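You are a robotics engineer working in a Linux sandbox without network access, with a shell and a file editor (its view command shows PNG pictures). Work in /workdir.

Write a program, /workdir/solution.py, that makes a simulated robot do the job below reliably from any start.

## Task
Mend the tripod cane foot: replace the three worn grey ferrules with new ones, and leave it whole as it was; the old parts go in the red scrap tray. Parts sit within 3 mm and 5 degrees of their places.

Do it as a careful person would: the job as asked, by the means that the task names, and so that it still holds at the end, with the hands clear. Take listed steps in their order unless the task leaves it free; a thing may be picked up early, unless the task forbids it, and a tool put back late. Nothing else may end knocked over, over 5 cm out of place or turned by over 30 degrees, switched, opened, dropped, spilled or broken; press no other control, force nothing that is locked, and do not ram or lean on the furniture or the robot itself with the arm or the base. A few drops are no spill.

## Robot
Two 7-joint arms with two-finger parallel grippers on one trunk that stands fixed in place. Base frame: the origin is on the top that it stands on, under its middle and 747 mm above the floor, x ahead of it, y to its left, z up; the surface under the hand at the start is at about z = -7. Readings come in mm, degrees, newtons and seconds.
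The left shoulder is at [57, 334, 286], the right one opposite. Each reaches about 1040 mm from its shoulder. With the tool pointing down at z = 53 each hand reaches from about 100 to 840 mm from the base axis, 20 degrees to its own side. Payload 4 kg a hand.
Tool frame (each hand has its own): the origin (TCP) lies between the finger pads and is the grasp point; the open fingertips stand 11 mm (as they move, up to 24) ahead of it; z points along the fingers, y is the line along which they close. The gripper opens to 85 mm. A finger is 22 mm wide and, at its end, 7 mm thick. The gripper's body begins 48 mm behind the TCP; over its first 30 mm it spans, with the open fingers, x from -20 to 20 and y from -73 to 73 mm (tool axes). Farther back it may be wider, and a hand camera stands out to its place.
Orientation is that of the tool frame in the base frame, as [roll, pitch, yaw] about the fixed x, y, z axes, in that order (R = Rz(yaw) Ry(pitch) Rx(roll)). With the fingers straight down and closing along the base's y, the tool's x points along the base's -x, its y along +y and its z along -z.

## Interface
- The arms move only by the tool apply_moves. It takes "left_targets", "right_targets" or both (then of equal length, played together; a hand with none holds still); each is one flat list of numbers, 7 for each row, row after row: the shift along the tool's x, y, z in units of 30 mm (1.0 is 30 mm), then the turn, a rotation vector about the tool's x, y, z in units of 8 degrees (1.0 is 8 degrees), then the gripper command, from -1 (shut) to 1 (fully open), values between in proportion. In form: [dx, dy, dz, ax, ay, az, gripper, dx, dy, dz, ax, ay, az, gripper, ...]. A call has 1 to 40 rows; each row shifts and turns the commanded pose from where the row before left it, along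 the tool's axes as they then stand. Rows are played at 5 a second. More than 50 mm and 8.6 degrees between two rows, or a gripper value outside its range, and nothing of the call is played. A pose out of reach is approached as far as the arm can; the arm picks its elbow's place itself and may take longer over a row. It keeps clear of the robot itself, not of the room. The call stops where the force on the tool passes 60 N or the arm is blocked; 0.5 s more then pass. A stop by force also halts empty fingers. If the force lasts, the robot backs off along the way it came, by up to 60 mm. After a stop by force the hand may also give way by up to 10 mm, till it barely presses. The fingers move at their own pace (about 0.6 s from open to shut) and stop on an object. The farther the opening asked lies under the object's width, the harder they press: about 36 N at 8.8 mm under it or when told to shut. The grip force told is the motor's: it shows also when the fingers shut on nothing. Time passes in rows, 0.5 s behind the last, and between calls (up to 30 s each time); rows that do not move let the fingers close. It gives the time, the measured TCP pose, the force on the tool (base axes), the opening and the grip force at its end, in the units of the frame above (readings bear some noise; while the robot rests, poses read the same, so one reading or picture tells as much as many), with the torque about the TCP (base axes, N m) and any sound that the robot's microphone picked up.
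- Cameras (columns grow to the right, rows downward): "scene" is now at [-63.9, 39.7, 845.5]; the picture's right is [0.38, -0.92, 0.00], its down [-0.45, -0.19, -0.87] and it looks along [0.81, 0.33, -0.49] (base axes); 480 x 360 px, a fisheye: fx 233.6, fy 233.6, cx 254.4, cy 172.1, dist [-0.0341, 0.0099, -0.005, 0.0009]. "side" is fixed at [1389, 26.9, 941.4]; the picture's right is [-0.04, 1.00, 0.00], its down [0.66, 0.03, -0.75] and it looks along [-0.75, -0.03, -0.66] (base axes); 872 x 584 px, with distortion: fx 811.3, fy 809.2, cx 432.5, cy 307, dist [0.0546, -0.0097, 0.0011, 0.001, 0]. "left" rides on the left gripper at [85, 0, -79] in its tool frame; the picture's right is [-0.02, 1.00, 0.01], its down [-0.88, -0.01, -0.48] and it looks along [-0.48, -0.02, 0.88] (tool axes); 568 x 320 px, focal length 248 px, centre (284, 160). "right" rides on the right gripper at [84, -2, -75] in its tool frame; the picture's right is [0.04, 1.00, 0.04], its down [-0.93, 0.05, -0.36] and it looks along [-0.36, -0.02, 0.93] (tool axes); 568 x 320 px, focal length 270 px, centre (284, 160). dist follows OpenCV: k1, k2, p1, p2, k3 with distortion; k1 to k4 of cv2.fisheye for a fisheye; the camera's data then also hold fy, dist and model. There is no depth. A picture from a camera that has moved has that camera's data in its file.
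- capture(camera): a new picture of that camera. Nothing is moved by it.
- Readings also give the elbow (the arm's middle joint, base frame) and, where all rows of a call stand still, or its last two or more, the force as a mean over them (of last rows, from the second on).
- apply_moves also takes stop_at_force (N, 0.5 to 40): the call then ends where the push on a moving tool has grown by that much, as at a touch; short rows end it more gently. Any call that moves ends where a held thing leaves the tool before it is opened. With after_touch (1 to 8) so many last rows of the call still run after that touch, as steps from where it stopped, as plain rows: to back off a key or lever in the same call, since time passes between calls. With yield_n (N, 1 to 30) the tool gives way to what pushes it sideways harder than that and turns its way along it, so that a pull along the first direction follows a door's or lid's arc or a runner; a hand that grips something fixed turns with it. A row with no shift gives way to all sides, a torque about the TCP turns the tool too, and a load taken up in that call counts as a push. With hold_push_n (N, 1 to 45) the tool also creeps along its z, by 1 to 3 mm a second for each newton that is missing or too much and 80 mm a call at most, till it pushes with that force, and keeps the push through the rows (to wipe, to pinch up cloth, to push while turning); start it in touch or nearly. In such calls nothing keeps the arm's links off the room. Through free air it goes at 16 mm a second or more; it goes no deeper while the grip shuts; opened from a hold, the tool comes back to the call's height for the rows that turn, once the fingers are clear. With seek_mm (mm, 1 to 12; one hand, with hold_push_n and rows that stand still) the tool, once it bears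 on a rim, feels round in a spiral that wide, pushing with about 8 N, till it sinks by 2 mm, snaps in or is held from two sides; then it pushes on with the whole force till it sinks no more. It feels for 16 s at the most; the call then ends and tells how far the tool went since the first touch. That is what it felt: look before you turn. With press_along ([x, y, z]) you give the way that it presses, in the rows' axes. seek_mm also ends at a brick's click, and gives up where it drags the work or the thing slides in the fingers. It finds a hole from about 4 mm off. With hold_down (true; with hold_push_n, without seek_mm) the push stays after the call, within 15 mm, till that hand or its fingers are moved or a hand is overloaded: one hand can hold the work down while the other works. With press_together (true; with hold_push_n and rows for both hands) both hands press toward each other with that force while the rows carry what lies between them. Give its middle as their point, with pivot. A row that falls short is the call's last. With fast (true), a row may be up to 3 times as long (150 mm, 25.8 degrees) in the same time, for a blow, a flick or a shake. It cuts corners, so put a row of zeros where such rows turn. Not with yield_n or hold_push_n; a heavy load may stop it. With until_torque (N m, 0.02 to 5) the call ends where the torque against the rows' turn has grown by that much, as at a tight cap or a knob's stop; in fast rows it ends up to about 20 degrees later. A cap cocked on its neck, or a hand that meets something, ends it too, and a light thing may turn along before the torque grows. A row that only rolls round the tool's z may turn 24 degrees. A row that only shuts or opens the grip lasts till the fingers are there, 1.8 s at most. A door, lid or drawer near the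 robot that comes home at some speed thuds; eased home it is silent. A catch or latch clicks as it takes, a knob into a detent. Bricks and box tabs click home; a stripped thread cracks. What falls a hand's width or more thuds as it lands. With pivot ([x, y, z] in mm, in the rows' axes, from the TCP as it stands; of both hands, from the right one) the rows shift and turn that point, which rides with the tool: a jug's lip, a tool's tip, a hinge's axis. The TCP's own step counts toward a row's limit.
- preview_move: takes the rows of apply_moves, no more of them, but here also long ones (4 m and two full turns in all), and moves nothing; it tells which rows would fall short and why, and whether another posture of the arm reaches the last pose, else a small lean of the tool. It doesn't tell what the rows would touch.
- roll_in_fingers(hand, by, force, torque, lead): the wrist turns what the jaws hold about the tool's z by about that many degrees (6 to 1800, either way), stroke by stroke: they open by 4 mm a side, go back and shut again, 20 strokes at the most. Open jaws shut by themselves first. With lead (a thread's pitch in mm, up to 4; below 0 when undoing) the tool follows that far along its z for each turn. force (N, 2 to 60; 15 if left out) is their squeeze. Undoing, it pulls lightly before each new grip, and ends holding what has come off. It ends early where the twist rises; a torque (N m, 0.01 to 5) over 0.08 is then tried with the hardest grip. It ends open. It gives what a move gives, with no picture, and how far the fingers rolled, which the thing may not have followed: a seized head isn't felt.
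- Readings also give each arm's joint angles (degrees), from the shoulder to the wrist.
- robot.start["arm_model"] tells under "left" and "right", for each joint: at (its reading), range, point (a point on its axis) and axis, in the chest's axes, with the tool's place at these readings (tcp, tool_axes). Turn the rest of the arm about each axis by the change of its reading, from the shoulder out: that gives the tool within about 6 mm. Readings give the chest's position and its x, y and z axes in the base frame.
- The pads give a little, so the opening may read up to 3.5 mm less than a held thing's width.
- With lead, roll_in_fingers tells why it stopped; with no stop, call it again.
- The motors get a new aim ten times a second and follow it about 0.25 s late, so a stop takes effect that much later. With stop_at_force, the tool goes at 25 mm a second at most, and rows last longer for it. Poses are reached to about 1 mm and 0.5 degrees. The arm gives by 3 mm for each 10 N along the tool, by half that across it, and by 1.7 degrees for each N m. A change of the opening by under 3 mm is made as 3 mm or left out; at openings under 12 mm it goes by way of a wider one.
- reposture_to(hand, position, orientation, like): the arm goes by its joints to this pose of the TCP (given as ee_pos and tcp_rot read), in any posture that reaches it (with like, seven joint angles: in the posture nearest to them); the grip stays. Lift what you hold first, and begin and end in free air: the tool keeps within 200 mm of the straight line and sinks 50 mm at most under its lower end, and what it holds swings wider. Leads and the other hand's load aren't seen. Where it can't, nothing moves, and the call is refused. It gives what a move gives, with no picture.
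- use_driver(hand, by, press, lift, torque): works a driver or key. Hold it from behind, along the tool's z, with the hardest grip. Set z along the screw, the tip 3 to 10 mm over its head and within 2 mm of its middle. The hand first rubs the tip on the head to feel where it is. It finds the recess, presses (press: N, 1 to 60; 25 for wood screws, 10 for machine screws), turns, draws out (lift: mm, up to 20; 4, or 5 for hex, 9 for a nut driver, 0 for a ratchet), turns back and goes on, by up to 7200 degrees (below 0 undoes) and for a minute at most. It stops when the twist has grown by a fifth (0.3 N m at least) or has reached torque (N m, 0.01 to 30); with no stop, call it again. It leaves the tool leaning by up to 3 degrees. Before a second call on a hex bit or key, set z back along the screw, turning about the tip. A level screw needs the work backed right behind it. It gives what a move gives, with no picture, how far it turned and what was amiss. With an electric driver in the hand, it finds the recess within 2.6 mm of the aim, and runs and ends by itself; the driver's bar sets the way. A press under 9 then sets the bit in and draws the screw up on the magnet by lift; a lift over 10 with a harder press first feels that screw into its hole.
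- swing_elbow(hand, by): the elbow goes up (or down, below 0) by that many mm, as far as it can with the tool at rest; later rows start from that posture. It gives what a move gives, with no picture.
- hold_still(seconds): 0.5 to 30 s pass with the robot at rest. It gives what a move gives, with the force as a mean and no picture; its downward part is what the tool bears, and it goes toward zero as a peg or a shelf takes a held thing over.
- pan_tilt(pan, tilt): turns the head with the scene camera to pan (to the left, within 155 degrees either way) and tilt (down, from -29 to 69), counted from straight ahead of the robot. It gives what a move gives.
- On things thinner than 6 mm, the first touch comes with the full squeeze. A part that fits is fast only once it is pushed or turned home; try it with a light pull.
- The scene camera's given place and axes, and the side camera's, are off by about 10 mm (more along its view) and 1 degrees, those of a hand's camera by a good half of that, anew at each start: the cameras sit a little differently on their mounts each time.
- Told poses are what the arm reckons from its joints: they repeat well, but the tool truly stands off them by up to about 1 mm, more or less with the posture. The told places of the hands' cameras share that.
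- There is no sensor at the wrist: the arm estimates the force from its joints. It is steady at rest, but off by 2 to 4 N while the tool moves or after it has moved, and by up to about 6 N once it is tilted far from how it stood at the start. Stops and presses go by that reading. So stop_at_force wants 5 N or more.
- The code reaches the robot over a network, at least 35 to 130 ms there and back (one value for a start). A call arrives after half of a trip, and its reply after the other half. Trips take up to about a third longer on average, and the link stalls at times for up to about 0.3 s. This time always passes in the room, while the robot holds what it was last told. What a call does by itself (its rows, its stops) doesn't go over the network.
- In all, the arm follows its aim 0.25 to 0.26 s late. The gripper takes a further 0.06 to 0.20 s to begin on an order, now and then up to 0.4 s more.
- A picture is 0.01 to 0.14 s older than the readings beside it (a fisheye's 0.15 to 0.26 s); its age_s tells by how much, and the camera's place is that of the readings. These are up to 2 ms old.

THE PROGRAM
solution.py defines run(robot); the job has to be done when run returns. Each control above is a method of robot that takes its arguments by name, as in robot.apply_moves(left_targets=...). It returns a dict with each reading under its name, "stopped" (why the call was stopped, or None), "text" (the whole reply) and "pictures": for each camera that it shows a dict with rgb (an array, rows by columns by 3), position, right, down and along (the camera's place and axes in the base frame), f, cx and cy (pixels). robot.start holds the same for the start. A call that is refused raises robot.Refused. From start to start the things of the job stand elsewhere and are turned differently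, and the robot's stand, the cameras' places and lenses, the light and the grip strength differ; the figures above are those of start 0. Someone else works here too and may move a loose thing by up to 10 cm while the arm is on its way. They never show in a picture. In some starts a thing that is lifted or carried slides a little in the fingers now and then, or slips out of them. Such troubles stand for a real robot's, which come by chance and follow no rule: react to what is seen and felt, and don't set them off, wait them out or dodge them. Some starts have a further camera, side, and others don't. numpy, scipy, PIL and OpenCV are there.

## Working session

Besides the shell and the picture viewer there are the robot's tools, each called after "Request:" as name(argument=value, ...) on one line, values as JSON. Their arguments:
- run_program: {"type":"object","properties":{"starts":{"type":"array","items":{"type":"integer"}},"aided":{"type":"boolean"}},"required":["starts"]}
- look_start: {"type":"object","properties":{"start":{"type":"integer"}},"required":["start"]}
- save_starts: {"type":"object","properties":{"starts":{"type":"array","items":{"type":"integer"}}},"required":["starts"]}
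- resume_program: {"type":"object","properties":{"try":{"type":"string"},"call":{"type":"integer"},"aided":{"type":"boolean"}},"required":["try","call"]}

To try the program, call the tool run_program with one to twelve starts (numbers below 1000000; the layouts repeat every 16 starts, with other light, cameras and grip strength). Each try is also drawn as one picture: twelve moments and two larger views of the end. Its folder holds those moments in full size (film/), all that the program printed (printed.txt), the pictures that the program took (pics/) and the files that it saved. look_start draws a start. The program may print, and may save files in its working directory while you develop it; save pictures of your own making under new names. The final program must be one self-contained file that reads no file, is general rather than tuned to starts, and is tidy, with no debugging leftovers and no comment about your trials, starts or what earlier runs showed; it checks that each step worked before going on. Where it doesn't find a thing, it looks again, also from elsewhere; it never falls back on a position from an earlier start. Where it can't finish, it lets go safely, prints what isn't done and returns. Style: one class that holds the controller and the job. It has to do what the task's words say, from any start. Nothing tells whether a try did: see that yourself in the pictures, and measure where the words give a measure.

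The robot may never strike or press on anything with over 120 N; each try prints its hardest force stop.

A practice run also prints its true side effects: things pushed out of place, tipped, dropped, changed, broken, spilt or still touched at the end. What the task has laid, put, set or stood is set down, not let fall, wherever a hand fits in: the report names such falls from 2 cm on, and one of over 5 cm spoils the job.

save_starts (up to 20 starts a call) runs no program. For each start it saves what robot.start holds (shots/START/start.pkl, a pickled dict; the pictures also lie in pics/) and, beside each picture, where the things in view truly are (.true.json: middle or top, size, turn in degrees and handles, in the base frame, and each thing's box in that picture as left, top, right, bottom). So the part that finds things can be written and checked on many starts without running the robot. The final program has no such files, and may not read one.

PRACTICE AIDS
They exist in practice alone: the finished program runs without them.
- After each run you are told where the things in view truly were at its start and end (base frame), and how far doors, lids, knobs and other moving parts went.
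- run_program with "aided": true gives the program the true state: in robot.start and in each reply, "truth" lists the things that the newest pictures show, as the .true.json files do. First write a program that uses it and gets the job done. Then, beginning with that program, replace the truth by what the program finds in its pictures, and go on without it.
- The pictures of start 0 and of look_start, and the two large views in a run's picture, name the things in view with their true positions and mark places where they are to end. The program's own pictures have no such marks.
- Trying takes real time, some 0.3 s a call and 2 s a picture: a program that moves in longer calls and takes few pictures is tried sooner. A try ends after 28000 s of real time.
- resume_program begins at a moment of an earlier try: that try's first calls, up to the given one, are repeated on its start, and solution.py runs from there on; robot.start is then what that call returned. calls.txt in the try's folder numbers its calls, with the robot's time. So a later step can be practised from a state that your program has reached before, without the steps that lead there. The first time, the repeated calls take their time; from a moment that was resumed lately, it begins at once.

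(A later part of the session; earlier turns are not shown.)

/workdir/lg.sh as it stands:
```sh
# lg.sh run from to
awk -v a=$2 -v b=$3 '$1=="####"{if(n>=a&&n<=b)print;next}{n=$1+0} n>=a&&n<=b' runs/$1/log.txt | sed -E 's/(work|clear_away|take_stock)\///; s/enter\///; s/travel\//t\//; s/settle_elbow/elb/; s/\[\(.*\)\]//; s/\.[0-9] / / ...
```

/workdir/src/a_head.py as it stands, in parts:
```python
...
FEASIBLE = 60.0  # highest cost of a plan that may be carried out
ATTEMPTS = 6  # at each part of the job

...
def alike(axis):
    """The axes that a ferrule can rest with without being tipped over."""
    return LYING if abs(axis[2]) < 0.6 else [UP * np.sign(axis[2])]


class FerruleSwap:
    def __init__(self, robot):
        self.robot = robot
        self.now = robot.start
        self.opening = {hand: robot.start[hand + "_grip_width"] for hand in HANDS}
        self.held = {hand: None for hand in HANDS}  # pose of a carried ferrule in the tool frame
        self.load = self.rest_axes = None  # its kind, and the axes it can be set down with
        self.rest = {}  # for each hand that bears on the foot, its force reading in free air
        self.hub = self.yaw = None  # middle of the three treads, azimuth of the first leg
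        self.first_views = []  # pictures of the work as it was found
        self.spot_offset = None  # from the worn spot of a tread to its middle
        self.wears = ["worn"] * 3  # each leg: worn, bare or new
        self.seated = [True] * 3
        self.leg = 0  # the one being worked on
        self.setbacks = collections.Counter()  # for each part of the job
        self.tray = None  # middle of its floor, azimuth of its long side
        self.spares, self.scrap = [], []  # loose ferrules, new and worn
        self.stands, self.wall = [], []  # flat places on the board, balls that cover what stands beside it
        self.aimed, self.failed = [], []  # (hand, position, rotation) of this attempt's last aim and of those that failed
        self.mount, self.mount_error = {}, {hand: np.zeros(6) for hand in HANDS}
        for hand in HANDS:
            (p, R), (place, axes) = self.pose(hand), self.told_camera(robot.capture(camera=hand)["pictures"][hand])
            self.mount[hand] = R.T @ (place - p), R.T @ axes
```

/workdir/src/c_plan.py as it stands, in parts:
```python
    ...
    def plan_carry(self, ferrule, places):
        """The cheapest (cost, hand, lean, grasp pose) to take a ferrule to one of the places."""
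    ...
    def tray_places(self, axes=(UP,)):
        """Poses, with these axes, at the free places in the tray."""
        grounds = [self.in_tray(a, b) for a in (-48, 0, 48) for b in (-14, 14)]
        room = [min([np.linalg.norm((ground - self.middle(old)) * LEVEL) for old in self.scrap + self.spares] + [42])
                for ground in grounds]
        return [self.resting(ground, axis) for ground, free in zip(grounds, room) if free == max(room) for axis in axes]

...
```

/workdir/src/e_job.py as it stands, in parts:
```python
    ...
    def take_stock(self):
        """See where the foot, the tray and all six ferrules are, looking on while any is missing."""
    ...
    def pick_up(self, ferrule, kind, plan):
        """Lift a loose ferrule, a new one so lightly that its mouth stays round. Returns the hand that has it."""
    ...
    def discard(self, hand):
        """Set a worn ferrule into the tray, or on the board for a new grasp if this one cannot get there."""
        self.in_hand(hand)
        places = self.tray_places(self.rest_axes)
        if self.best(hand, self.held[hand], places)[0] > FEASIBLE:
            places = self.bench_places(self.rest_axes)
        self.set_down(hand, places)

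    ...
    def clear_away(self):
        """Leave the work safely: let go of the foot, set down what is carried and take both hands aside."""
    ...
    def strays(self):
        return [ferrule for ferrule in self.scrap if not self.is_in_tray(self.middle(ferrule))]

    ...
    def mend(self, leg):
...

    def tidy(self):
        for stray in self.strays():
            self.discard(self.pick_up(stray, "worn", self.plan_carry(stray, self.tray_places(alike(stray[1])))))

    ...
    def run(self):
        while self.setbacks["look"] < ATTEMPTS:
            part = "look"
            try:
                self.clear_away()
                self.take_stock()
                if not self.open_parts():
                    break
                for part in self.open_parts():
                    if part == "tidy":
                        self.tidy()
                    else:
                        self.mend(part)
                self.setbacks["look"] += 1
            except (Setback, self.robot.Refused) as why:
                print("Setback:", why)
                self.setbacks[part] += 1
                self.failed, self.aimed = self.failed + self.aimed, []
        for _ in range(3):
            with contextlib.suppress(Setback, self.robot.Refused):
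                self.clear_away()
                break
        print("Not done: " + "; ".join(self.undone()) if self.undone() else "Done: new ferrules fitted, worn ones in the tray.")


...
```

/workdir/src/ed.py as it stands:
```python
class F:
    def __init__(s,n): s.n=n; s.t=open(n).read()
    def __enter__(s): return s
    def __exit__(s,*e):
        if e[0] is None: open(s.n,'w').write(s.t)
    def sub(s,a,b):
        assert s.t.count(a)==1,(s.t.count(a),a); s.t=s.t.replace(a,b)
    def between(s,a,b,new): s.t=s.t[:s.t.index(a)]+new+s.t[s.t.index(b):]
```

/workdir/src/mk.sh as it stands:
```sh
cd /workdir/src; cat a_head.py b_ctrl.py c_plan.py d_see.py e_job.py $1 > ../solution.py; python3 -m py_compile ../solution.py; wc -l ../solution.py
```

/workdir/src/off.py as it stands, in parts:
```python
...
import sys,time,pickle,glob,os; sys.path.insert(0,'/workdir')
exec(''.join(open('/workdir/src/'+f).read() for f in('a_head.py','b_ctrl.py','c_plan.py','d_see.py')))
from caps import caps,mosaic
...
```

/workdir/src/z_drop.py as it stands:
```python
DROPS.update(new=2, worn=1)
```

Request:
run_program(starts=[3201,3202,3204,3205,3206,3208], aided=true)

```text
start 3201: the program ran to its end; ended at 2776 s after 1516 calls; force stops 0; side effects: none; picture: runs/021_start3201/film.png
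truly, at the start (base frame, mm): new black ferrule middle [590.0, -79.0, 25.0], turned -125.0 degrees; new black ferrule middle [564.0, 72.0, 25.0], turned -4.0 degrees; new black ferrule middle [412.0, 219.0, 25.0], turned -22.0 degrees; worn grey ferrule middle [519.0, -94.0, 95.0], turned 102.0 degrees; worn grey ferrule middle [486.0, 67.0, 95.0], turned 102.0 degrees; worn grey ferrule middle [364.0, -42.0, 95.0], turned 102.0 degrees; scrap top [476.0, -228.0, 11.0], turned -73.0 degrees; red scrap tray middle [476.0, -228.0, 22.0], turned -73.0 degrees; suction unit middle [565.0, -373.0, 55.0], turned 12.0 degrees; tripod cane foot middle [433.0, -28.0, 56.0], turned 102.0 degrees; cane repair board middle [457.0, -23.0, 17.0], turned 102.0 degrees; muscle stimulator middle [310.0, -426.0, 55.0], turned 12.0 degrees; blue shorts middle [358.0, 405.0, 29.0], its own corners (two of the hem, then the upper outer ends) [[410.0, 407.0, -2.0], [379.0, 523.0, -2.0], [271.0, 514.0, 2.0], [276.0, 362.0, 0.0]], the middle of its top edge [324.0, 479.0, -2.0], 19% lying open; green lead middle [456.0, -486.0, 9.0]; electrotherapy board middle [456.0, -488.0, 2.0], turned 12.0 degrees; green plug middle [680.0, -440.0, 14.0], turned -79.0 degrees
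truly, at the end (base frame, mm): new black ferrule middle [595.0, -70.0, 25.0], turned -124.0 degrees; new black ferrule middle [343.0, 80.0, 25.0], turned 10.0 degrees; new black ferrule middle [364.0, -39.0, 95.0], turned -22.0 degrees; worn grey ferrule middle [483.0, -236.0, 29.0], turned 160.0 degrees; worn grey ferrule middle [430.0, -225.0, 29.0], turned -161.0 degrees; worn grey ferrule middle [526.0, -174.0, 26.0], turned 16.0 degrees; scrap top [478.0, -225.0, 11.0], turned -73.0 degrees; suction unit middle [565.0, -373.0, 55.0], turned 12.0 degrees; blue shorts middle [358.0, 405.0, 29.0], its own corners (two of the hem, then the upper outer ends) [[410.0, 407.0, -2.0], [379.0, 523.0, -2.0], [271.0, 514.0, 2.0], [276.0, 362.0, 0.0]], the middle of its top edge [324.0, 479.0, -2.0], 19% lying open; muscle stimulator middle [310.0, -426.0, 55.0], turned 12.0 degrees; green lead middle [456.0, -486.0, 9.0]; electrotherapy board middle [456.0, -488.0, 2.0], turned 12.0 degrees; red scrap tray middle [478.0, -225.0, 22.0], turned -73.0 degrees; yellow lead middle [462.0, -509.0, 9.0]; black lead middle [450.0, -553.0, 11.0]; red lead middle [466.0, -572.0, 9.0]
74 Setback: TEST DROP of a worn
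197 Setback: TEST DROP of a new
232 Setback: TEST DROP of a new
308 Setback: the cane foot is not where it was
395 Setback: the cane foot or the tray was not found
438 Setback: the cane foot is not where it was
514 Setback: the cane foot is not where it was
559 Setback: the cane foot is not where it was
635 Setback: the cane foot is not where it was
680 Setback: the cane foot is not where it was
702 Setback: the cane foot is not where it was
778 Setback: the cane foot is not where it was
821 Setback: the cane foot is not where it was
846 Setback: the cane foot is not where it was
888 Setback: the cane foot is not where it was
971 Setback: a new ferrule is not where it was
1023 Setback: the cane foot is not where it was
1111 Setback: the cane foot or the tray was not found
1199 Setback: the cane foot or the tray was not found
1225 Setback: the cane foot is not where it was
1313 Setback: the cane foot or the tray was not found
1401 Setback: the cane foot or the tray was not found
1426 Setback: the cane foot is not where it was
1514 Setback: the cane foot or the tray was not found
1516 Not done: 3 of the legs lack a new ferrule that is pressed home; 1 of the worn ferrules are not in the scrap tray
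1516 end ['bare', 'worn', 'new'] cpu 194

start 3202: the program ran to its end; ended at 1180 s after 655 calls; force stops 0; side effects: qc old0 was dropped, not set down; picture: runs/021_start3202/film.png
truly, at the start (base frame, mm): new black ferrule middle [591.0, 38.0, 22.0], turned -86.0 degrees; new black ferrule middle [612.0, 143.0, 22.0], turned -34.0 degrees; new black ferrule middle [522.0, 208.0, 22.0], turned -110.0 degrees; worn grey ferrule middle [546.0, -115.0, 92.0], turned 94.0 degrees; worn grey ferrule middle [534.0, 48.0, 92.0], turned 94.0 degrees; worn grey ferrule middle [398.0, -43.0, 92.0], turned 94.0 degrees; scrap top [487.0, -210.0, 8.0], turned -93.0 degrees; tripod cane foot middle [469.0, -38.0, 53.0], turned 94.0 degrees; red scrap tray middle [487.0, -210.0, 19.0], turned -93.0 degrees; cane repair board middle [493.0, -37.0, 14.0], turned 94.0 degrees; blue shorts middle [453.0, 401.0, 27.0], its own corners (two of the hem, then the upper outer ends) [[504.0, 396.0, -5.0], [489.0, 515.0, -5.0], [380.0, 520.0, -1.0], [365.0, 369.0, -3.0]], the middle of its top edge [429.0, 478.0, -5.0], 19% lying open; suction unit middle [554.0, -398.0, 52.0], turned 4.0 degrees; muscle stimulator middle [294.0, -417.0, 52.0], turned 4.0 degrees
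truly, at the end (base frame, mm): new black ferrule middle [591.0, 38.0, 22.0], turned -86.0 degrees; new black ferrule middle [612.0, 143.0, 22.0], turned -34.0 degrees; new black ferrule middle [407.0, -124.0, 25.0], turned 158.0 degrees; worn grey ferrule middle [551.0, -172.0, 26.0], turned 124.0 degrees; worn grey ferrule middle [534.0, 49.0, 92.0], turned 95.0 degrees; worn grey ferrule middle [487.0, -220.0, 26.0], turned 49.0 degrees; scrap top [487.0, -210.0, 8.0], turned -93.0 degrees; suction unit middle [554.0, -398.0, 52.0], turned 4.0 degrees; blue shorts middle [453.0, 401.0, 27.0], its own corners (two of the hem, then the upper outer ends) [[504.0, 396.0, -5.0], [489.0, 515.0, -5.0], [380.0, 520.0, -1.0], [365.0, 369.0, -3.0]], the middle of its top edge [429.0, 478.0, -5.0], 19% lying open; muscle stimulator middle [294.0, -417.0, 52.0], turned 4.0 degrees; green lead middle [435.0, -503.0, 7.0]; electrotherapy board middle [430.0, -497.0, -1.0], turned 4.0 degrees; red scrap tray middle [487.0, -210.0, 19.0], turned -93.0 degrees; yellow lead middle [423.0, -532.0, 7.0]; black lead middle [429.0, -580.0, 9.0]; green plug middle [662.0, -479.0, 11.0], turned -81.0 degrees
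77 Setback: a new ferrule is not where it was
105 Setback: TEST DROP of a new
150 Setback: TEST DROP of a worn
234 Setback: the cane foot or the tray was not found
316 Setback: the cane foot or the tray was not found
401 Setback: the cane foot or the tray was not found
484 Setback: the cane foot or the tray was not found
569 Setback: the cane foot or the tray was not found
653 Setback: the cane foot or the tray was not found
655 Not done: 3 of the legs lack a new ferrule that is pressed home; 2 of the worn ferrules are not in the scrap tray
655 end ['bare', 'bare', 'worn'] cpu 47

start 3204: the program ran to its end; ended at 1242 s after 695 calls; force stops 0; side effects: none; picture: runs/021_start3204/film.png
truly, at the start (base frame, mm): new black ferrule middle [582.0, 155.0, 19.0], turned 71.0 degrees; new black ferrule middle [501.0, 149.0, 19.0], turned 170.0 degrees; new black ferrule middle [385.0, 163.0, 19.0], turned 114.0 degrees; worn grey ferrule middle [533.0, -90.0, 89.0], turned 102.0 degrees; worn grey ferrule middle [499.0, 70.0, 89.0], turned 102.0 degrees; worn grey ferrule middle [377.0, -39.0, 89.0], turned 102.0 degrees; scrap top [487.0, -188.0, 4.0], turned -86.0 degrees; red scrap tray middle [487.0, -188.0, 15.0], turned -86.0 degrees; tripod cane foot middle [446.0, -25.0, 49.0], turned 102.0 degrees; cane repair board middle [470.0, -20.0, 10.0], turned 102.0 degrees; suction unit middle [580.0, -370.0, 49.0], turned 12.0 degrees; muscle stimulator middle [326.0, -424.0, 49.0], turned 12.0 degrees; blue shorts middle [370.0, 408.0, 23.0], its own corners (two of the hem, then the upper outer ends) [[422.0, 411.0, -8.0], [390.0, 526.0, -8.0], [282.0, 516.0, -5.0], [288.0, 365.0, -7.0]], the middle of its top edge [336.0, 481.0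, -8.0], 19% lying open; green lead middle [472.0, -486.0, 3.0]; electrotherapy board middle [471.0, -485.0, -5.0], turned 12.0 degrees; yellow lead middle [481.0, -498.0, 4.0]
truly, at the end (base frame, mm): new black ferrule middle [432.0, -114.0, 19.0], turned -56.0 degrees; new black ferrule middle [468.0, 157.0, 16.0], turned 134.0 degrees; new black ferrule middle [385.0, 163.0, 19.0], turned 114.0 degrees; worn grey ferrule middle [535.0, -195.0, 23.0], turned 43.0 degrees; worn grey ferrule middle [499.0, 71.0, 89.0], turned 103.0 degrees; worn grey ferrule middle [485.0, -171.0, 23.0], turned 169.0 degrees; scrap top [487.0, -188.0, 4.0], turned -86.0 degrees; suction unit middle [580.0, -370.0, 49.0], turned 12.0 degrees; blue shorts middle [370.0, 408.0, 23.0], its own corners (two of the hem, then the upper outer ends) [[422.0, 411.0, -8.0], [390.0, 526.0, -8.0], [282.0, 516.0, -5.0], [288.0, 365.0, -7.0]], the middle of its top edge [336.0, 481.0, -8.0], 19% lying open; muscle stimulator middle [326.0, -424.0, 49.0], turned 12.0 degrees; green lead middle [472.0, -486.0, 3.0]; yellow lead middle [481.0, -498.0, 4.0]; electrotherapy board middle [471.0, -485.0, -5.0], turned 12.0 degrees; black lead middle [477.0, -537.0, 3.0]; red scrap tray middle [487.0, -188.0, 15.0], turned -86.0 degrees; red lead middle [480.0, -568.0, 3.0]
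93 Setback: TEST DROP of a new
127 Setback: TEST DROP of a new
179 Setback: TEST DROP of a worn
262 Setback: the cane foot or the tray was not found
347 Setback: the cane foot or the tray was not found
433 Setback: the cane foot or the tray was not found
520 Setback: the cane foot or the tray was not found
610 Setback: the cane foot or the tray was not found
692 Setback: the cane foot or the tray was not found
695 Not done: 3 of the legs lack a new ferrule that is pressed home; 2 of the worn ferrules are not in the scrap tray
695 end ['bare', 'bare', 'worn'] cpu 47

start 3205: the program ran to its end; ended at 1193 s after 679 calls; force stops 0; side effects: none; picture: runs/021_start3205/film.png
truly, at the start (base frame, mm): new black ferrule middle [598.0, 95.0, 19.0], turned 74.0 degrees; new black ferrule middle [539.0, 182.0, 19.0], turned 41.0 degrees; new black ferrule middle [355.0, 6.0, 19.0], turned 116.0 degrees; worn grey ferrule middle [621.0, -61.0, 89.0], turned 121.0 degrees; worn grey ferrule middle [537.0, 80.0, 89.0], turned 121.0 degrees; worn grey ferrule middle [457.0, -63.0, 89.0], turned 121.0 degrees; scrap top [629.0, -181.0, 5.0], turned 134.0 degrees; tripod cane foot middle [518.0, -27.0, 50.0], turned 121.0 degrees; red scrap tray middle [629.0, -181.0, 16.0], turned 134.0 degrees; muscle stimulator middle [531.0, -443.0, 49.0], turned 31.0 degrees; cane repair board middle [539.0, -15.0, 11.0], turned 121.0 degrees; blue shorts middle [306.0, 359.0, 24.0], its own corners (two of the hem, then the upper outer ends) [[355.0, 377.0, -8.0], [288.0, 477.0, -8.0], [188.0, 433.0, -4.0], [242.0, 291.0, -6.0]], the middle of its top edge [251.0, 417.0, -8.0], 19% lying open
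truly, at the end (base frame, mm): new black ferrule middle [598.0, 95.0, 19.0], turned 74.0 degrees; new black ferrule middle [539.0, 182.0, 19.0], turned 41.0 degrees; new black ferrule middle [357.0, 15.0, 19.0], turned 113.0 degrees; worn grey ferrule middle [602.0, -222.0, 23.0], turned 106.0 degrees; worn grey ferrule middle [538.0, 80.0, 89.0], turned 120.0 degrees; worn grey ferrule middle [637.0, -190.0, 23.0], turned -47.0 degrees; scrap top [629.0, -181.0, 5.0], turned 134.0 degrees; muscle stimulator middle [531.0, -443.0, 49.0], turned 31.0 degrees; blue shorts middle [306.0, 359.0, 24.0], its own corners (two of the hem, then the upper outer ends) [[355.0, 377.0, -8.0], [288.0, 477.0, -8.0], [188.0, 433.0, -4.0], [242.0, 291.0, -6.0]], the middle of its top edge [251.0, 417.0, -8.0], 19% lying open; green plug middle [510.0, -534.0, 8.0], turned -85.0 degrees; yellow plug middle [506.0, -598.0, 8.0], turned 115.0 degrees; red scrap tray middle [629.0, -181.0, 16.0], turned 134.0 degrees; electrotherapy board middle [689.0, -454.0, -4.0], turned 31.0 degrees; yellow lead middle [695.0, -482.0, 4.0]; black plug middle [522.0, -622.0, 8.0], turned -58.0 degrees; suction unit middle [755.0, -311.0, 49.0], turned 31.0 degrees
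68 Setback: TEST DROP of a worn
93 Setback: stopped in row 4 (right hand): the held thing left the tool; the commanded pose is now the measured one
139 Setback: TEST DROP of a new
186 Setback: the cane foot is not where it was
266 Setback: the cane foot or the tray was not found
348 Setback: the cane foot or the tray was not found
364 Setback: the cane foot is not where it was
440 Setback: the cane foot or the tray was not found
519 Setback: the cane foot or the tray was not found
598 Setback: the cane foot or the tray was not found
676 Setback: the cane foot or the tray was not found
679 Not done: 3 of the legs lack a new ferrule that is pressed home; 2 of the worn ferrules are not in the scrap tray
679 end ['worn', 'bare', 'worn'] cpu 52

start 3206: the program ran to its end; ended at 638 s after 391 calls; force stops 0; side effects: none; picture: runs/021_start3206/film.png
truly, at the start (base frame, mm): new black ferrule middle [620.0, 105.0, 27.0], turned -30.0 degrees; new black ferrule middle [502.0, 128.0, 27.0], turned -21.0 degrees; new black ferrule middle [401.0, 133.0, 27.0], turned -130.0 degrees; worn grey ferrule middle [619.0, -120.0, 97.0], turned 95.0 degrees; worn grey ferrule middle [604.0, 44.0, 97.0], turned 95.0 degrees; worn grey ferrule middle [470.0, -50.0, 97.0], turned 95.0 degrees; scrap top [578.0, -231.0, 12.0], turned 102.0 degrees; tripod cane foot middle [540.0, -44.0, 57.0], turned 95.0 degrees; red scrap tray middle [578.0, -231.0, 23.0], turned 102.0 degrees; muscle stimulator middle [372.0, -425.0, 57.0], turned 5.0 degrees; cane repair board middle [565.0, -42.0, 18.0], turned 95.0 degrees; blue shorts middle [517.0, 395.0, 31.0], its own corners (two of the hem, then the upper outer ends) [[568.0, 391.0, 0.0], [551.0,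 509.0, 0.0], [442.0, 513.0, 3.0], [430.0, 362.0, 1.0]], the middle of its top edge [492.0, 472.0, 0.0], 19% lying open; suction unit middle [631.0, -403.0, 57.0], turned 5.0 degrees
truly, at the end (base frame, mm): new black ferrule middle [619.0, -120.0, 97.0], turned -25.0 degrees; new black ferrule middle [606.0, 43.0, 97.0], turned 57.0 degrees; new black ferrule middle [471.0, -49.0, 97.0], turned -127.0 degrees; worn grey ferrule middle [616.0, -207.0, 31.0], turned 69.0 degrees; worn grey ferrule middle [525.0, -227.0, 31.0], turned 142.0 degrees; worn grey ferrule middle [572.0, -215.0, 31.0], turned 6.0 degrees; scrap top [578.0, -231.0, 12.0], turned 102.0 degrees; muscle stimulator middle [372.0, -425.0, 57.0], turned 5.0 degrees; blue shorts middle [517.0, 395.0, 31.0], its own corners (two of the hem, then the upper outer ends) [[568.0, 391.0, 0.0], [551.0, 509.0, 0.0], [442.0, 513.0, 3.0], [430.0, 362.0, 1.0]], the middle of its top edge [492.0, 472.0, 0.0], 19% lying open; suction unit middle [631.0, -403.0, 57.0], turned 5.0 degrees; green lead middle [513.0, -511.0, 11.0]; electrotherapy board middle [510.0, -504.0, 3.0], turned 5.0 degrees; red scrap tray middle [578.0, -231.0, 23.0], turned 102.0 degrees; yellow lead middle [506.0, -539.0, 11.0]; black lead middle [515.0, -574.0, 11.0]; green plug middle [291.0, -504.0, 15.0], turned 71.0 degrees
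87 Setback: TEST DROP of a new
115 Setback: TEST DROP of a new
391 Done: new ferrules fitted, worn ones in the tray.
391 end ['new', 'new', 'new'] cpu 19

start 3208: the program ran to its end; ended at 1250 s after 697 calls; force stops 0; side effects: none; picture: runs/021_start3208/film.png
truly, at the start (base frame, mm): new black ferrule middle [683.0, 157.0, 10.0], turned -179.0 degrees; new black ferrule middle [636.0, 93.0, 20.0], turned -128.0 degrees; new black ferrule middle [466.0, 167.0, 20.0], turned 86.0 degrees; worn grey ferrule middle [557.0, -66.0, 90.0], turned 88.0 degrees; worn grey ferrule middle [562.0, 98.0, 90.0], turned 88.0 degrees; worn grey ferrule middle [418.0, 21.0, 90.0], turned 88.0 degrees; scrap top [499.0, -187.0, 5.0], turned -90.0 degrees; blue shorts middle [517.0, 457.0, 24.0], its own corners (two of the hem, then the upper outer ends) [[567.0, 447.0, -7.0], [564.0, 567.0, -7.0], [456.0, 583.0, -4.0], [426.0, 434.0, -6.0]], the middle of its top edge [501.0, 537.0, -7.0], 19% lying open; red scrap tray middle [499.0, -187.0, 16.0], turned -90.0 degrees; tripod cane foot middle [489.0, 18.0, 50.0], turned 88.0 degrees; suction unit middle [537.0, -348.0, 50.0], turned -2.0 degrees; muscle stimulator middle [277.0, -340.0, 50.0], turned -2.0 degrees; cane repair board middle [513.0, 18.0, 11.0], turned 88.0 degrees
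truly, at the end (base frame, mm): new black ferrule middle [683.0, 157.0, 10.0], turned -179.0 degrees; new black ferrule middle [636.0, 93.0, 20.0], turned -128.0 degrees; new black ferrule middle [386.0, 56.0, 17.0], turned 127.0 degrees; worn grey ferrule middle [549.0, -196.0, 24.0], turned -166.0 degrees; worn grey ferrule middle [561.0, 99.0, 90.0], turned 89.0 degrees; worn grey ferrule middle [500.0, -170.0, 24.0], turned -122.0 degrees; scrap top [499.0, -187.0, 5.0], turned -90.0 degrees; suction unit middle [537.0, -348.0, 50.0], turned -2.0 degrees; blue shorts middle [517.0, 457.0, 24.0], its own corners (two of the hem, then the upper outer ends) [[567.0, 447.0, -7.0], [564.0, 567.0, -7.0], [456.0, 583.0, -4.0], [426.0, 434.0, -6.0]], the middle of its top edge [501.0, 537.0, -7.0], 19% lying open; green lead middle [407.0, -430.0, 4.0]; electrotherapy board middle [405.0, -434.0, -4.0], turned -2.0 degrees; yellow lead middle [396.0, -460.0, 6.0]; muscle stimulator middle [277.0, -340.0, 50.0], turned -2.0 degrees; black lead middle [413.0, -499.0, 8.0]; yellow plug middle [582.0, -472.0, 8.0], turned -117.0 degrees; red lead middle [402.0, -525.0, 4.0]
69 Setback: TEST DROP of a worn
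117 Setback: TEST DROP of a new
185 Setback: the cane foot is not where it was
273 Setback: the cane foot or the tray was not found
356 Setback: the cane foot or the tray was not found
440 Setback: the cane foot or the tray was not found
523 Setback: the cane foot or the tray was not found
610 Setback: the cane foot or the tray was not found
694 Setback: the cane foot or the tray was not found
697 Not done: 3 of the legs lack a new ferrule that is pressed home; 1 of the worn ferrules are not in the scrap tray
697 end ['bare', 'bare', 'worn'] cpu 50
```

```bash
cd /workdir/src; python3 - <<'EOF'
from ed import F
with F('e_job.py') as f:
    f.between("    def tidy(self):","        for _ in range(3):\n            with contextlib.suppress(Setback, self.robot.Refused):",'''    def tidy(self, stray):
        self.discard(self.pick_up(stray, "worn", self.plan_carry(stray, self.tray_places(alike(stray[1])))))

    def next_part(self):
        """The part of the job to do now, if any is left. Only one leg is bare at a time; what keeps failing waits."""
        parts = ["tidy"] * bool(self.strays())
        parts += [leg for leg in range(3) if self.wears[leg] == "bare" or not self.seated[leg]]
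        parts += [leg for leg in range(3) if self.wears[leg] == "worn" and "bare" not in self.wears]
        parts = [part for part in parts if self.tries[part] < ATTEMPTS]
        return min(parts, key=lambda part: self.tries[part] // 3, default=None)

    def work(self):
        while (part := self.next_part()) is not None:
            self.tries[part] += 1
            if part == "tidy":
                self.tidy(self.strays()[0])
            else:
                self.mend(part)

    def run(self):
        while self.tries["look"] < 3:
            try:
                self.tries["look"] += 1
                self.clear_away()
                self.take_stock()
                self.tries["look"] = 0
                if self.next_part() is None:
                    break
                self.work()
            except (Setback, self.robot.Refused) as why:
                print("Setback:", why)
                self.failed, self.aimed = self.failed + self.aimed, []
''')
with F('a_head.py') as f:
    f.sub("self.setbacks = collections.Counter()  # for each part of the job","self.tries = collections.Counter()")
    f.sub("ATTEMPTS = 6","ATTEMPTS = 9")
EOF
cd ..; sh lg.sh 021_start3205 84 96 190 | grep -v "park"; grep -h "thud" runs/021_start3205/log.txt | cut -c1-60; sh lg.sh 021_start3202 73 78 150; sh lg.sh 021_start3204 144 156 150
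```

```text
84 t156 tidy/pick_up/aim_at/t/move r p 498 -129 187 r -172 12 -4 F -1 -2 1 w 50 0 q -16 53 -68 80 34 79 -55 de 39  
85 t158 tidy/pick_up/aim_at/t/move r p 505 -131 173 r 180 20 -15 F 0 0 1 w 50 0 q -9 57 -62 70 31 88 -62 de 41  
86 tidy/pick_up/aim_at/see right 
87 t159 tidy/pick_up/aim_at/move r p 490 -125 86 r 180 20 -15 F 0 -0 0 w 50 0  
88 tidy/pick_up/aim_at/see right 
89 t160 tidy/pick_up/reach_round/move r p 488 -126 76 r -180 20 -15 F 0 -1 1 w 50 0  
90 t164 tidy/pick_up/reach_round/feel r p 485 -124 41 r 180 20 -15 F 0 -1 1 w 50 0  
91 t164 tidy/pick_up/reach_round/move r p 483 -125 43 r 180 20 -15 F 1 -1 1 w 50 0  
92 t166 tidy/pick_up/grip r p 483 -124 43 r 180 20 -15 F -0 -1 0 w 27 54  
93 t167 tidy/pick_up/move r p 493 -127 102 r -180 20 -15 F 0 -1 -0 w 0 43 row 4 (right hand): the held thing left the tool 
#### Setback: row 4 (right hand): the held thing left the tool; the commanded pose is now the measured one
94 t169 move r p 492 -127 142 r -180 20 -15 F 0 -1 -1 w 0 43  
73 mend/fetch_spare/look_at_foot/look/see right 
74 t138 mend/fetch_spare/pick_up/aim_at/t/move r p 514 185 177 r 180 -20 75 F -1 -2 2 w 49 0 q 17 66 -78 64 65 70 -4 de -11  
75 mend/fetch_spare/pick_up/aim_at/see right 
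76 t140 mend/fetch_spare/pick_up/aim_at/move r p 519 198 84 r -180 -20 75 F -0 0 -0 w 49 0  
77 mend/fetch_spare/pick_up/aim_at/see right 
#### Setback: a new ferrule is not where it was
78 t145 park/t/move r p 470 -370 270 r 180 -20 20 F -0 -1 -1 w 49 0 q -72 46 -103 110 52 66 -23 de 8  
144 t250 mend/pull_off/team_up/look_at_foot/look/park/t/move r p 467 -317 262 r -175 -23 34 F 1 1 2 w 85 0 q -72 31 -84 110 20 49 19 de 81  
145 t252 mend/pull_off/team_up/look_at_foot/look/park/t/elb r p 467 -316 262 r -175 -23 34 F 0 -0 1 w 85 0 q -69 49 -102 110 46 62 -7 de -5  
146 t254 mend/pull_off/team_up/look_at_foot/look/park/t/move r p 470 -370 269 r -180 -20 20 F 0 -0 0 w 85 0 q -74 41 -99 110 47 62 -18 de 31  
147 t257 mend/pull_off/team_up/look_at_foot/look/t/move l p 427 21 304 r -180 -20 -56 F -0 1 -1 w 85 0 q -16 32 -82 96 38 61 -17 de 67  
148 t258 mend/pull_off/team_up/look_at_foot/look/t/elb l p 427 21 304 r -180 -20 -56 F 0 -1 -0 w 85 0 q -15 47 -100 96 57 75 -32 de -1  
149 mend/pull_off/team_up/look_at_foot/look/see left 
150 t263 mend/pull_off/t/move l p 496 -46 88 r 180 -50 -48 F 1 -2 -1 w 33 0 q -9 77 -75 125 142 59 -91 de -31  
151 t265 mend/pull_off/reach_round/move l p 496 -49 87 r -180 -50 -48 F 1 -1 -1 w 33 0  
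152 t268 mend/pull_off/reach_round/feel l p 505 -56 57 r 180 -50 -48 F -0 -1 -0 w 33 0  
153 t269 mend/pull_off/reach_round/move l p 505 -58 58 r 180 -50 -48 F 1 0 -0 w 33 0  
154 t270 mend/pull_off/grip l p 505 -58 58 r 180 -50 -48 F -0 -0 2 w 16 52  
155 t273 mend/pull_off/aim_at/t/move r p 510 -192 206 r -180 -18 56 F 0 2 3 w 50 0 q -39 52 -87 103 54 62 -4 de 13  
156 t275 mend/pull_off/aim_at/t/move r p 530 -101 172 r -180 -20 75 F 1 -2 0 w 50 0 q -25 61 -84 95 58 63 9 de -9  
```

```bash
cd /workdir; sh src/mk.sh "z_dev.py z_drop.py"
```

```text
1297 ../solution.py
```

Request:
run_program(starts=[3201,3202,3204,3205,3208], aided=true)

```text
start 3201: the program ran to its end; ended at 891 s after 521 calls; force stops 0; side effects: none; picture: runs/022_start3201/film.png
truly, at the start (base frame, mm): new black ferrule middle [590.0, -79.0, 25.0], turned -125.0 degrees; new black ferrule middle [564.0, 72.0, 25.0], turned -4.0 degrees; new black ferrule middle [412.0, 219.0, 25.0], turned -22.0 degrees; worn grey ferrule middle [519.0, -94.0, 95.0], turned 102.0 degrees; worn grey ferrule middle [486.0, 67.0, 95.0], turned 102.0 degrees; worn grey ferrule middle [364.0, -42.0, 95.0], turned 102.0 degrees; scrap top [476.0, -228.0, 11.0], turned -73.0 degrees; red scrap tray middle [476.0, -228.0, 22.0], turned -73.0 degrees; suction unit middle [565.0, -373.0, 55.0], turned 12.0 degrees; tripod cane foot middle [433.0, -28.0, 56.0], turned 102.0 degrees; cane repair board middle [457.0, -23.0, 17.0], turned 102.0 degrees; muscle stimulator middle [310.0, -426.0, 55.0], turned 12.0 degrees; blue shorts middle [358.0, 405.0, 29.0], its own corners (two of the hem, then the upper outer ends) [[410.0, 407.0, -2.0], [379.0, 523.0, -2.0], [271.0,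 514.0, 2.0], [276.0, 362.0, 0.0]], the middle of its top edge [324.0, 479.0, -2.0], 19% lying open; green lead middle [456.0, -486.0, 9.0]; electrotherapy board middle [456.0, -488.0, 2.0], turned 12.0 degrees; green plug middle [680.0, -440.0, 14.0], turned -79.0 degrees
truly, at the end (base frame, mm): new black ferrule middle [491.0, 66.0, 95.0], turned 178.0 degrees; new black ferrule middle [517.0, -96.0, 95.0], turned 41.0 degrees; new black ferrule middle [364.0, -38.0, 95.0], turned -22.0 degrees; worn grey ferrule middle [471.0, -220.0, 29.0], turned 167.0 degrees; worn grey ferrule middle [417.0, -244.0, 26.0], turned 175.0 degrees; worn grey ferrule middle [529.0, -250.0, 34.0], turned -60.0 degrees; scrap top [477.0, -230.0, 11.0], turned -73.0 degrees; suction unit middle [565.0, -373.0, 55.0], turned 12.0 degrees; blue shorts middle [358.0, 405.0, 29.0], its own corners (two of the hem, then the upper outer ends) [[410.0, 407.0, -2.0], [379.0, 523.0, -2.0], [271.0, 514.0, 2.0], [276.0, 362.0, 0.0]], the middle of its top edge [324.0, 479.0, -2.0], 19% lying open; muscle stimulator middle [310.0, -426.0, 55.0], turned 12.0 degrees; green lead middle [456.0, -486.0, 9.0]; red scrap tray middle [477.0, -230.0, 22.0], turned -73.0 degrees; electrotherapy board middle [456.0, -488.0, 2.0], turned 12.0 degrees; yellow lead middle [462.0, -509.0, 9.0]; black lead middle [450.0, -553.0, 11.0]; red lead middle [466.0, -572.0, 9.0]
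76 Setback: TEST DROP of a worn
224 Setback: TEST DROP of a new
279 Setback: TEST DROP of a new
521 Done: new ferrules fitted, worn ones in the tray.
521 end ['new', 'new', 'new'] cpu 61

start 3202: the program ran to its end; ended at 755 s after 454 calls; force stops 0; side effects: qc old0 was dropped, not set down; picture: runs/022_start3202/film.png
truly, at the start (base frame, mm): new black ferrule middle [591.0, 38.0, 22.0], turned -86.0 degrees; new black ferrule middle [612.0, 143.0, 22.0], turned -34.0 degrees; new black ferrule middle [522.0, 208.0, 22.0], turned -110.0 degrees; worn grey ferrule middle [546.0, -115.0, 92.0], turned 94.0 degrees; worn grey ferrule middle [534.0, 48.0, 92.0], turned 94.0 degrees; worn grey ferrule middle [398.0, -43.0, 92.0], turned 94.0 degrees; scrap top [487.0, -210.0, 8.0], turned -93.0 degrees; tripod cane foot middle [469.0, -38.0, 53.0], turned 94.0 degrees; red scrap tray middle [487.0, -210.0, 19.0], turned -93.0 degrees; cane repair board middle [493.0, -37.0, 14.0], turned 94.0 degrees; blue shorts middle [453.0, 401.0, 27.0], its own corners (two of the hem, then the upper outer ends) [[504.0, 396.0, -5.0], [489.0, 515.0, -5.0], [380.0, 520.0, -1.0], [365.0, 369.0, -3.0]], the middle of its top edge [429.0, 478.0, -5.0], 19% lying open; suction unit middle [554.0, -398.0, 52.0], turned 4.0 degrees; muscle stimulator middle [294.0, -417.0, 52.0], turned 4.0 degrees
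truly, at the end (base frame, mm): new black ferrule middle [547.0, -116.0, 92.0], turned -8.0 degrees; new black ferrule middle [400.0, -44.0, 92.0], turned -57.0 degrees; new black ferrule middle [535.0, 48.0, 92.0], turned -116.0 degrees; worn grey ferrule middle [551.0, -249.0, 23.0], turned 166.0 degrees; worn grey ferrule middle [440.0, -190.0, 26.0], turned 110.0 degrees; worn grey ferrule middle [488.0, -221.0, 26.0], turned 49.0 degrees; scrap top [488.0, -210.0, 8.0], turned -93.0 degrees; suction unit middle [554.0, -398.0, 52.0], turned 4.0 degrees; blue shorts middle [453.0, 401.0, 27.0], its own corners (two of the hem, then the upper outer ends) [[504.0, 396.0, -5.0], [489.0, 515.0, -5.0], [380.0, 520.0, -1.0], [365.0, 369.0, -3.0]], the middle of its top edge [429.0, 478.0, -5.0], 19% lying open; muscle stimulator middle [294.0, -417.0, 52.0], turned 4.0 degrees; green lead middle [435.0, -503.0, 7.0]; electrotherapy board middle [430.0, -497.0, -1.0], turned 4.0 degrees; red scrap tray middle [488.0, -210.0, 19.0], turned -93.0 degrees; yellow lead middle [423.0, -532.0, 7.0]; black lead middle [429.0, -580.0, 9.0]; green plug middle [662.0, -479.0, 11.0], turned -81.0 degrees
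86 Setback: stopped in row 2 (right hand): the held thing left the tool; the commanded pose is now the measured one
114 Setback: TEST DROP of a new
144 Setback: TEST DROP of a new
255 Setback: TEST DROP of a worn
454 Done: new ferrules fitted, worn ones in the tray.
454 end ['new', 'new', 'new'] cpu 27

start 3204: the program ran to its end; ended at 820 s after 497 calls; force stops 0; side effects: qc old1 is still touched; picture: runs/022_start3204/film.png
truly, at the start (base frame, mm): new black ferrule middle [582.0, 155.0, 19.0], turned 71.0 degrees; new black ferrule middle [501.0, 149.0, 19.0], turned 170.0 degrees; new black ferrule middle [385.0, 163.0, 19.0], turned 114.0 degrees; worn grey ferrule middle [533.0, -90.0, 89.0], turned 102.0 degrees; worn grey ferrule middle [499.0, 70.0, 89.0], turned 102.0 degrees; worn grey ferrule middle [377.0, -39.0, 89.0], turned 102.0 degrees; scrap top [487.0, -188.0, 4.0], turned -86.0 degrees; red scrap tray middle [487.0, -188.0, 15.0], turned -86.0 degrees; tripod cane foot middle [446.0, -25.0, 49.0], turned 102.0 degrees; cane repair board middle [470.0, -20.0, 10.0], turned 102.0 degrees; suction unit middle [580.0, -370.0, 49.0], turned 12.0 degrees; muscle stimulator middle [326.0, -424.0, 49.0], turned 12.0 degrees; blue shorts middle [370.0, 408.0, 23.0], its own corners (two of the hem, then the upper outer ends) [[422.0, 411.0, -8.0], [390.0, 526.0, -8.0], [282.0, 516.0, -5.0], [288.0, 365.0, -7.0]], the middle of its top edge [336.0, 481.0, -8.0], 19% lying open; green lead middle [472.0, -486.0, 3.0]; electrotherapy board middle [471.0, -485.0, -5.0], turned 12.0 degrees; yellow lead middle [481.0, -498.0, 4.0]
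truly, at the end (base frame, mm): new black ferrule middle [531.0, -92.0, 89.0], turned -175.0 degrees; new black ferrule middle [399.0, 33.0, 16.0], turned 131.0 degrees; new black ferrule middle [377.0, -36.0, 89.0], turned 144.0 degrees; worn grey ferrule middle [509.0, -196.0, 23.0], turned 175.0 degrees; worn grey ferrule middle [413.0, -169.0, 51.0], turned 116.0 degrees; worn grey ferrule middle [427.0, -177.0, 17.0], turned 54.0 degrees; scrap top [463.0, -184.0, 4.0], turned -92.0 degrees; red scrap tray middle [463.0, -184.0, 15.0], turned -92.0 degrees; tripod cane foot middle [447.0, -24.0, 49.0], turned 100.0 degrees; cane repair board middle [470.0, -19.0, 10.0], turned 102.0 degrees; suction unit middle [580.0, -370.0, 49.0], turned 12.0 degrees; muscle stimulator middle [326.0, -424.0, 49.0], turned 12.0 degrees; green lead middle [472.0, -486.0, 3.0]; yellow lead middle [481.0, -498.0, 4.0]; electrotherapy board middle [471.0, -485.0, -5.0], turned 12.0 degrees; black lead middle [477.0, -537.0, 3.0]
89 Setback: TEST DROP of a new
124 Setback: TEST DROP of a worn
179 Setback: TEST DROP of a new
301 Setback: a new ferrule is not where it was
451 Setback: something is in the way of setting a ferrule down
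459 Setback: something is in the way of setting a ferrule down
467 Setback: something is in the way of setting a ferrule down
476 Setback: something is in the way of setting a ferrule down
497 Not done: 1 of the legs lack a new ferrule that is pressed home
497 end ['new', 'new', 'bare'] cpu 29

start 3205: the program ran to its end; ended at 735 s after 438 calls; force stops 0; side effects: none; picture: runs/022_start3205/film.png
truly, at the start (base frame, mm): new black ferrule middle [598.0, 95.0, 19.0], turned 74.0 degrees; new black ferrule middle [539.0, 182.0, 19.0], turned 41.0 degrees; new black ferrule middle [355.0, 6.0, 19.0], turned 116.0 degrees; worn grey ferrule middle [621.0, -61.0, 89.0], turned 121.0 degrees; worn grey ferrule middle [537.0, 80.0, 89.0], turned 121.0 degrees; worn grey ferrule middle [457.0, -63.0, 89.0], turned 121.0 degrees; scrap top [629.0, -181.0, 5.0], turned 134.0 degrees; tripod cane foot middle [518.0, -27.0, 50.0], turned 121.0 degrees; red scrap tray middle [629.0, -181.0, 16.0], turned 134.0 degrees; muscle stimulator middle [531.0, -443.0, 49.0], turned 31.0 degrees; cane repair board middle [539.0, -15.0, 11.0], turned 121.0 degrees; blue shorts middle [306.0, 359.0, 24.0], its own corners (two of the hem, then the upper outer ends) [[355.0, 377.0, -8.0], [288.0, 477.0, -8.0], [188.0, 433.0, -4.0], [242.0, 291.0, -6.0]], the middle of its top edge [251.0, 417.0, -8.0], 19% lying open
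truly, at the end (base frame, mm): new black ferrule middle [621.0, -62.0, 89.0], turned 132.0 degrees; new black ferrule middle [457.0, -62.0, 89.0], turned 12.0 degrees; new black ferrule middle [539.0, 80.0, 89.0], turned -173.0 degrees; worn grey ferrule middle [602.0, -223.0, 23.0], turned 106.0 degrees; worn grey ferrule middle [651.0, -134.0, 23.0], turned 165.0 degrees; worn grey ferrule middle [636.0, -189.0, 21.0], turned 78.0 degrees; scrap top [629.0, -181.0, 5.0], turned 134.0 degrees; muscle stimulator middle [531.0, -443.0, 49.0], turned 31.0 degrees; blue shorts middle [306.0, 359.0, 24.0], its own corners (two of the hem, then the upper outer ends) [[355.0, 377.0, -8.0], [288.0, 477.0, -8.0], [188.0, 433.0, -4.0], [242.0, 291.0, -6.0]], the middle of its top edge [251.0, 417.0, -8.0], 19% lying open; green plug middle [510.0, -534.0, 8.0], turned -85.0 degrees; yellow plug middle [506.0, -598.0, 8.0], turned 115.0 degrees; red scrap tray middle [629.0, -181.0, 16.0], turned 134.0 degrees; electrotherapy board middle [689.0, -454.0, -4.0], turned 31.0 degrees; yellow lead middle [695.0, -482.0, 4.0]; suction unit middle [755.0, -311.0, 49.0], turned 31.0 degrees; black plug middle [522.0, -622.0, 8.0], turned -58.0 degrees
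69 Setback: TEST DROP of a worn
89 Setback: a worn ferrule is not where it was
137 Setback: TEST DROP of a new
164 Setback: TEST DROP of a new
438 Done: new ferrules fitted, worn ones in the tray.
438 end ['new', 'new', 'new'] cpu 33

start 3208: the program ran to its end; ended at 4325 s after 1455 calls; force stops 0; side effects: qc new0 on the floor; picture: runs/022_start3208/film.png
truly, at the start (base frame, mm): new black ferrule middle [683.0, 157.0, 10.0], turned -179.0 degrees; new black ferrule middle [636.0, 93.0, 20.0], turned -128.0 degrees; new black ferrule middle [466.0, 167.0, 20.0], turned 86.0 degrees; worn grey ferrule middle [557.0, -66.0, 90.0], turned 88.0 degrees; worn grey ferrule middle [562.0, 98.0, 90.0], turned 88.0 degrees; worn grey ferrule middle [418.0, 21.0, 90.0], turned 88.0 degrees; scrap top [499.0, -187.0, 5.0], turned -90.0 degrees; blue shorts middle [517.0, 457.0, 24.0], its own corners (two of the hem, then the upper outer ends) [[567.0, 447.0, -7.0], [564.0, 567.0, -7.0], [456.0, 583.0, -4.0], [426.0, 434.0, -6.0]], the middle of its top edge [501.0, 537.0, -7.0], 19% lying open; red scrap tray middle [499.0, -187.0, 16.0], turned -90.0 degrees; tripod cane foot middle [489.0, 18.0, 50.0], turned 88.0 degrees; suction unit middle [537.0, -348.0, 50.0], turned -2.0 degrees; muscle stimulator middle [277.0, -340.0, 50.0], turned -2.0 degrees; cane repair board middle [513.0, 18.0, 11.0], turned 88.0 degrees
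truly, at the end (base frame, mm): new black ferrule middle [1064.0, 418.0, -730.0], turned 163.0 degrees; new black ferrule middle [419.0, 20.0, 90.0], turned 155.0 degrees; new black ferrule middle [560.0, -64.0, 90.0], turned -22.0 degrees; worn grey ferrule middle [547.0, -197.0, 24.0], turned -166.0 degrees; worn grey ferrule middle [450.0, -168.0, 24.0], turned 105.0 degrees; worn grey ferrule middle [505.0, -168.0, 21.0], turned 25.0 degrees; scrap top [499.0, -187.0, 5.0], turned -91.0 degrees; suction unit middle [537.0, -348.0, 50.0], turned -2.0 degrees; blue shorts middle [517.0, 457.0, 24.0], its own corners (two of the hem, then the upper outer ends) [[567.0, 447.0, -7.0], [564.0, 567.0, -7.0], [456.0, 583.0, -4.0], [426.0, 434.0, -6.0]], the middle of its top edge [501.0, 537.0, -7.0], 19% lying open; green lead middle [407.0, -430.0, 4.0]; electrotherapy board middle [405.0, -434.0, -4.0], turned -2.0 degrees; yellow lead middle [396.0, -460.0, 6.0]; muscle stimulator middle [277.0, -340.0, 50.0], turned -2.0 degrees; black lead middle [413.0, -499.0, 8.0]; yellow plug middle [582.0, -472.0, 8.0], turned -117.0 degrees; red lead middle [402.0, -525.0, 4.0]
68 Setback: TEST DROP of a worn
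115 Setback: TEST DROP of a new
145 Setback: TEST DROP of a new
336 Setback: no hand can get at a new ferrule where it lay
483 Setback: a new ferrule could not be stood on its mouth
700 Setback: no new ferrule was found
784 Setback: no new ferrule was found
864 Setback: no new ferrule was found
952 Setback: no new ferrule was found
1039 Setback: no new ferrule was found
1121 Setback: no new ferrule was found
1203 Setback: no new ferrule was found
1287 Setback: no new ferrule was found
1372 Setback: no new ferrule was found
1455 Not done: 1 of the legs lack a new ferrule that is pressed home
1455 end ['new', 'new', 'bare'] cpu 2010
```

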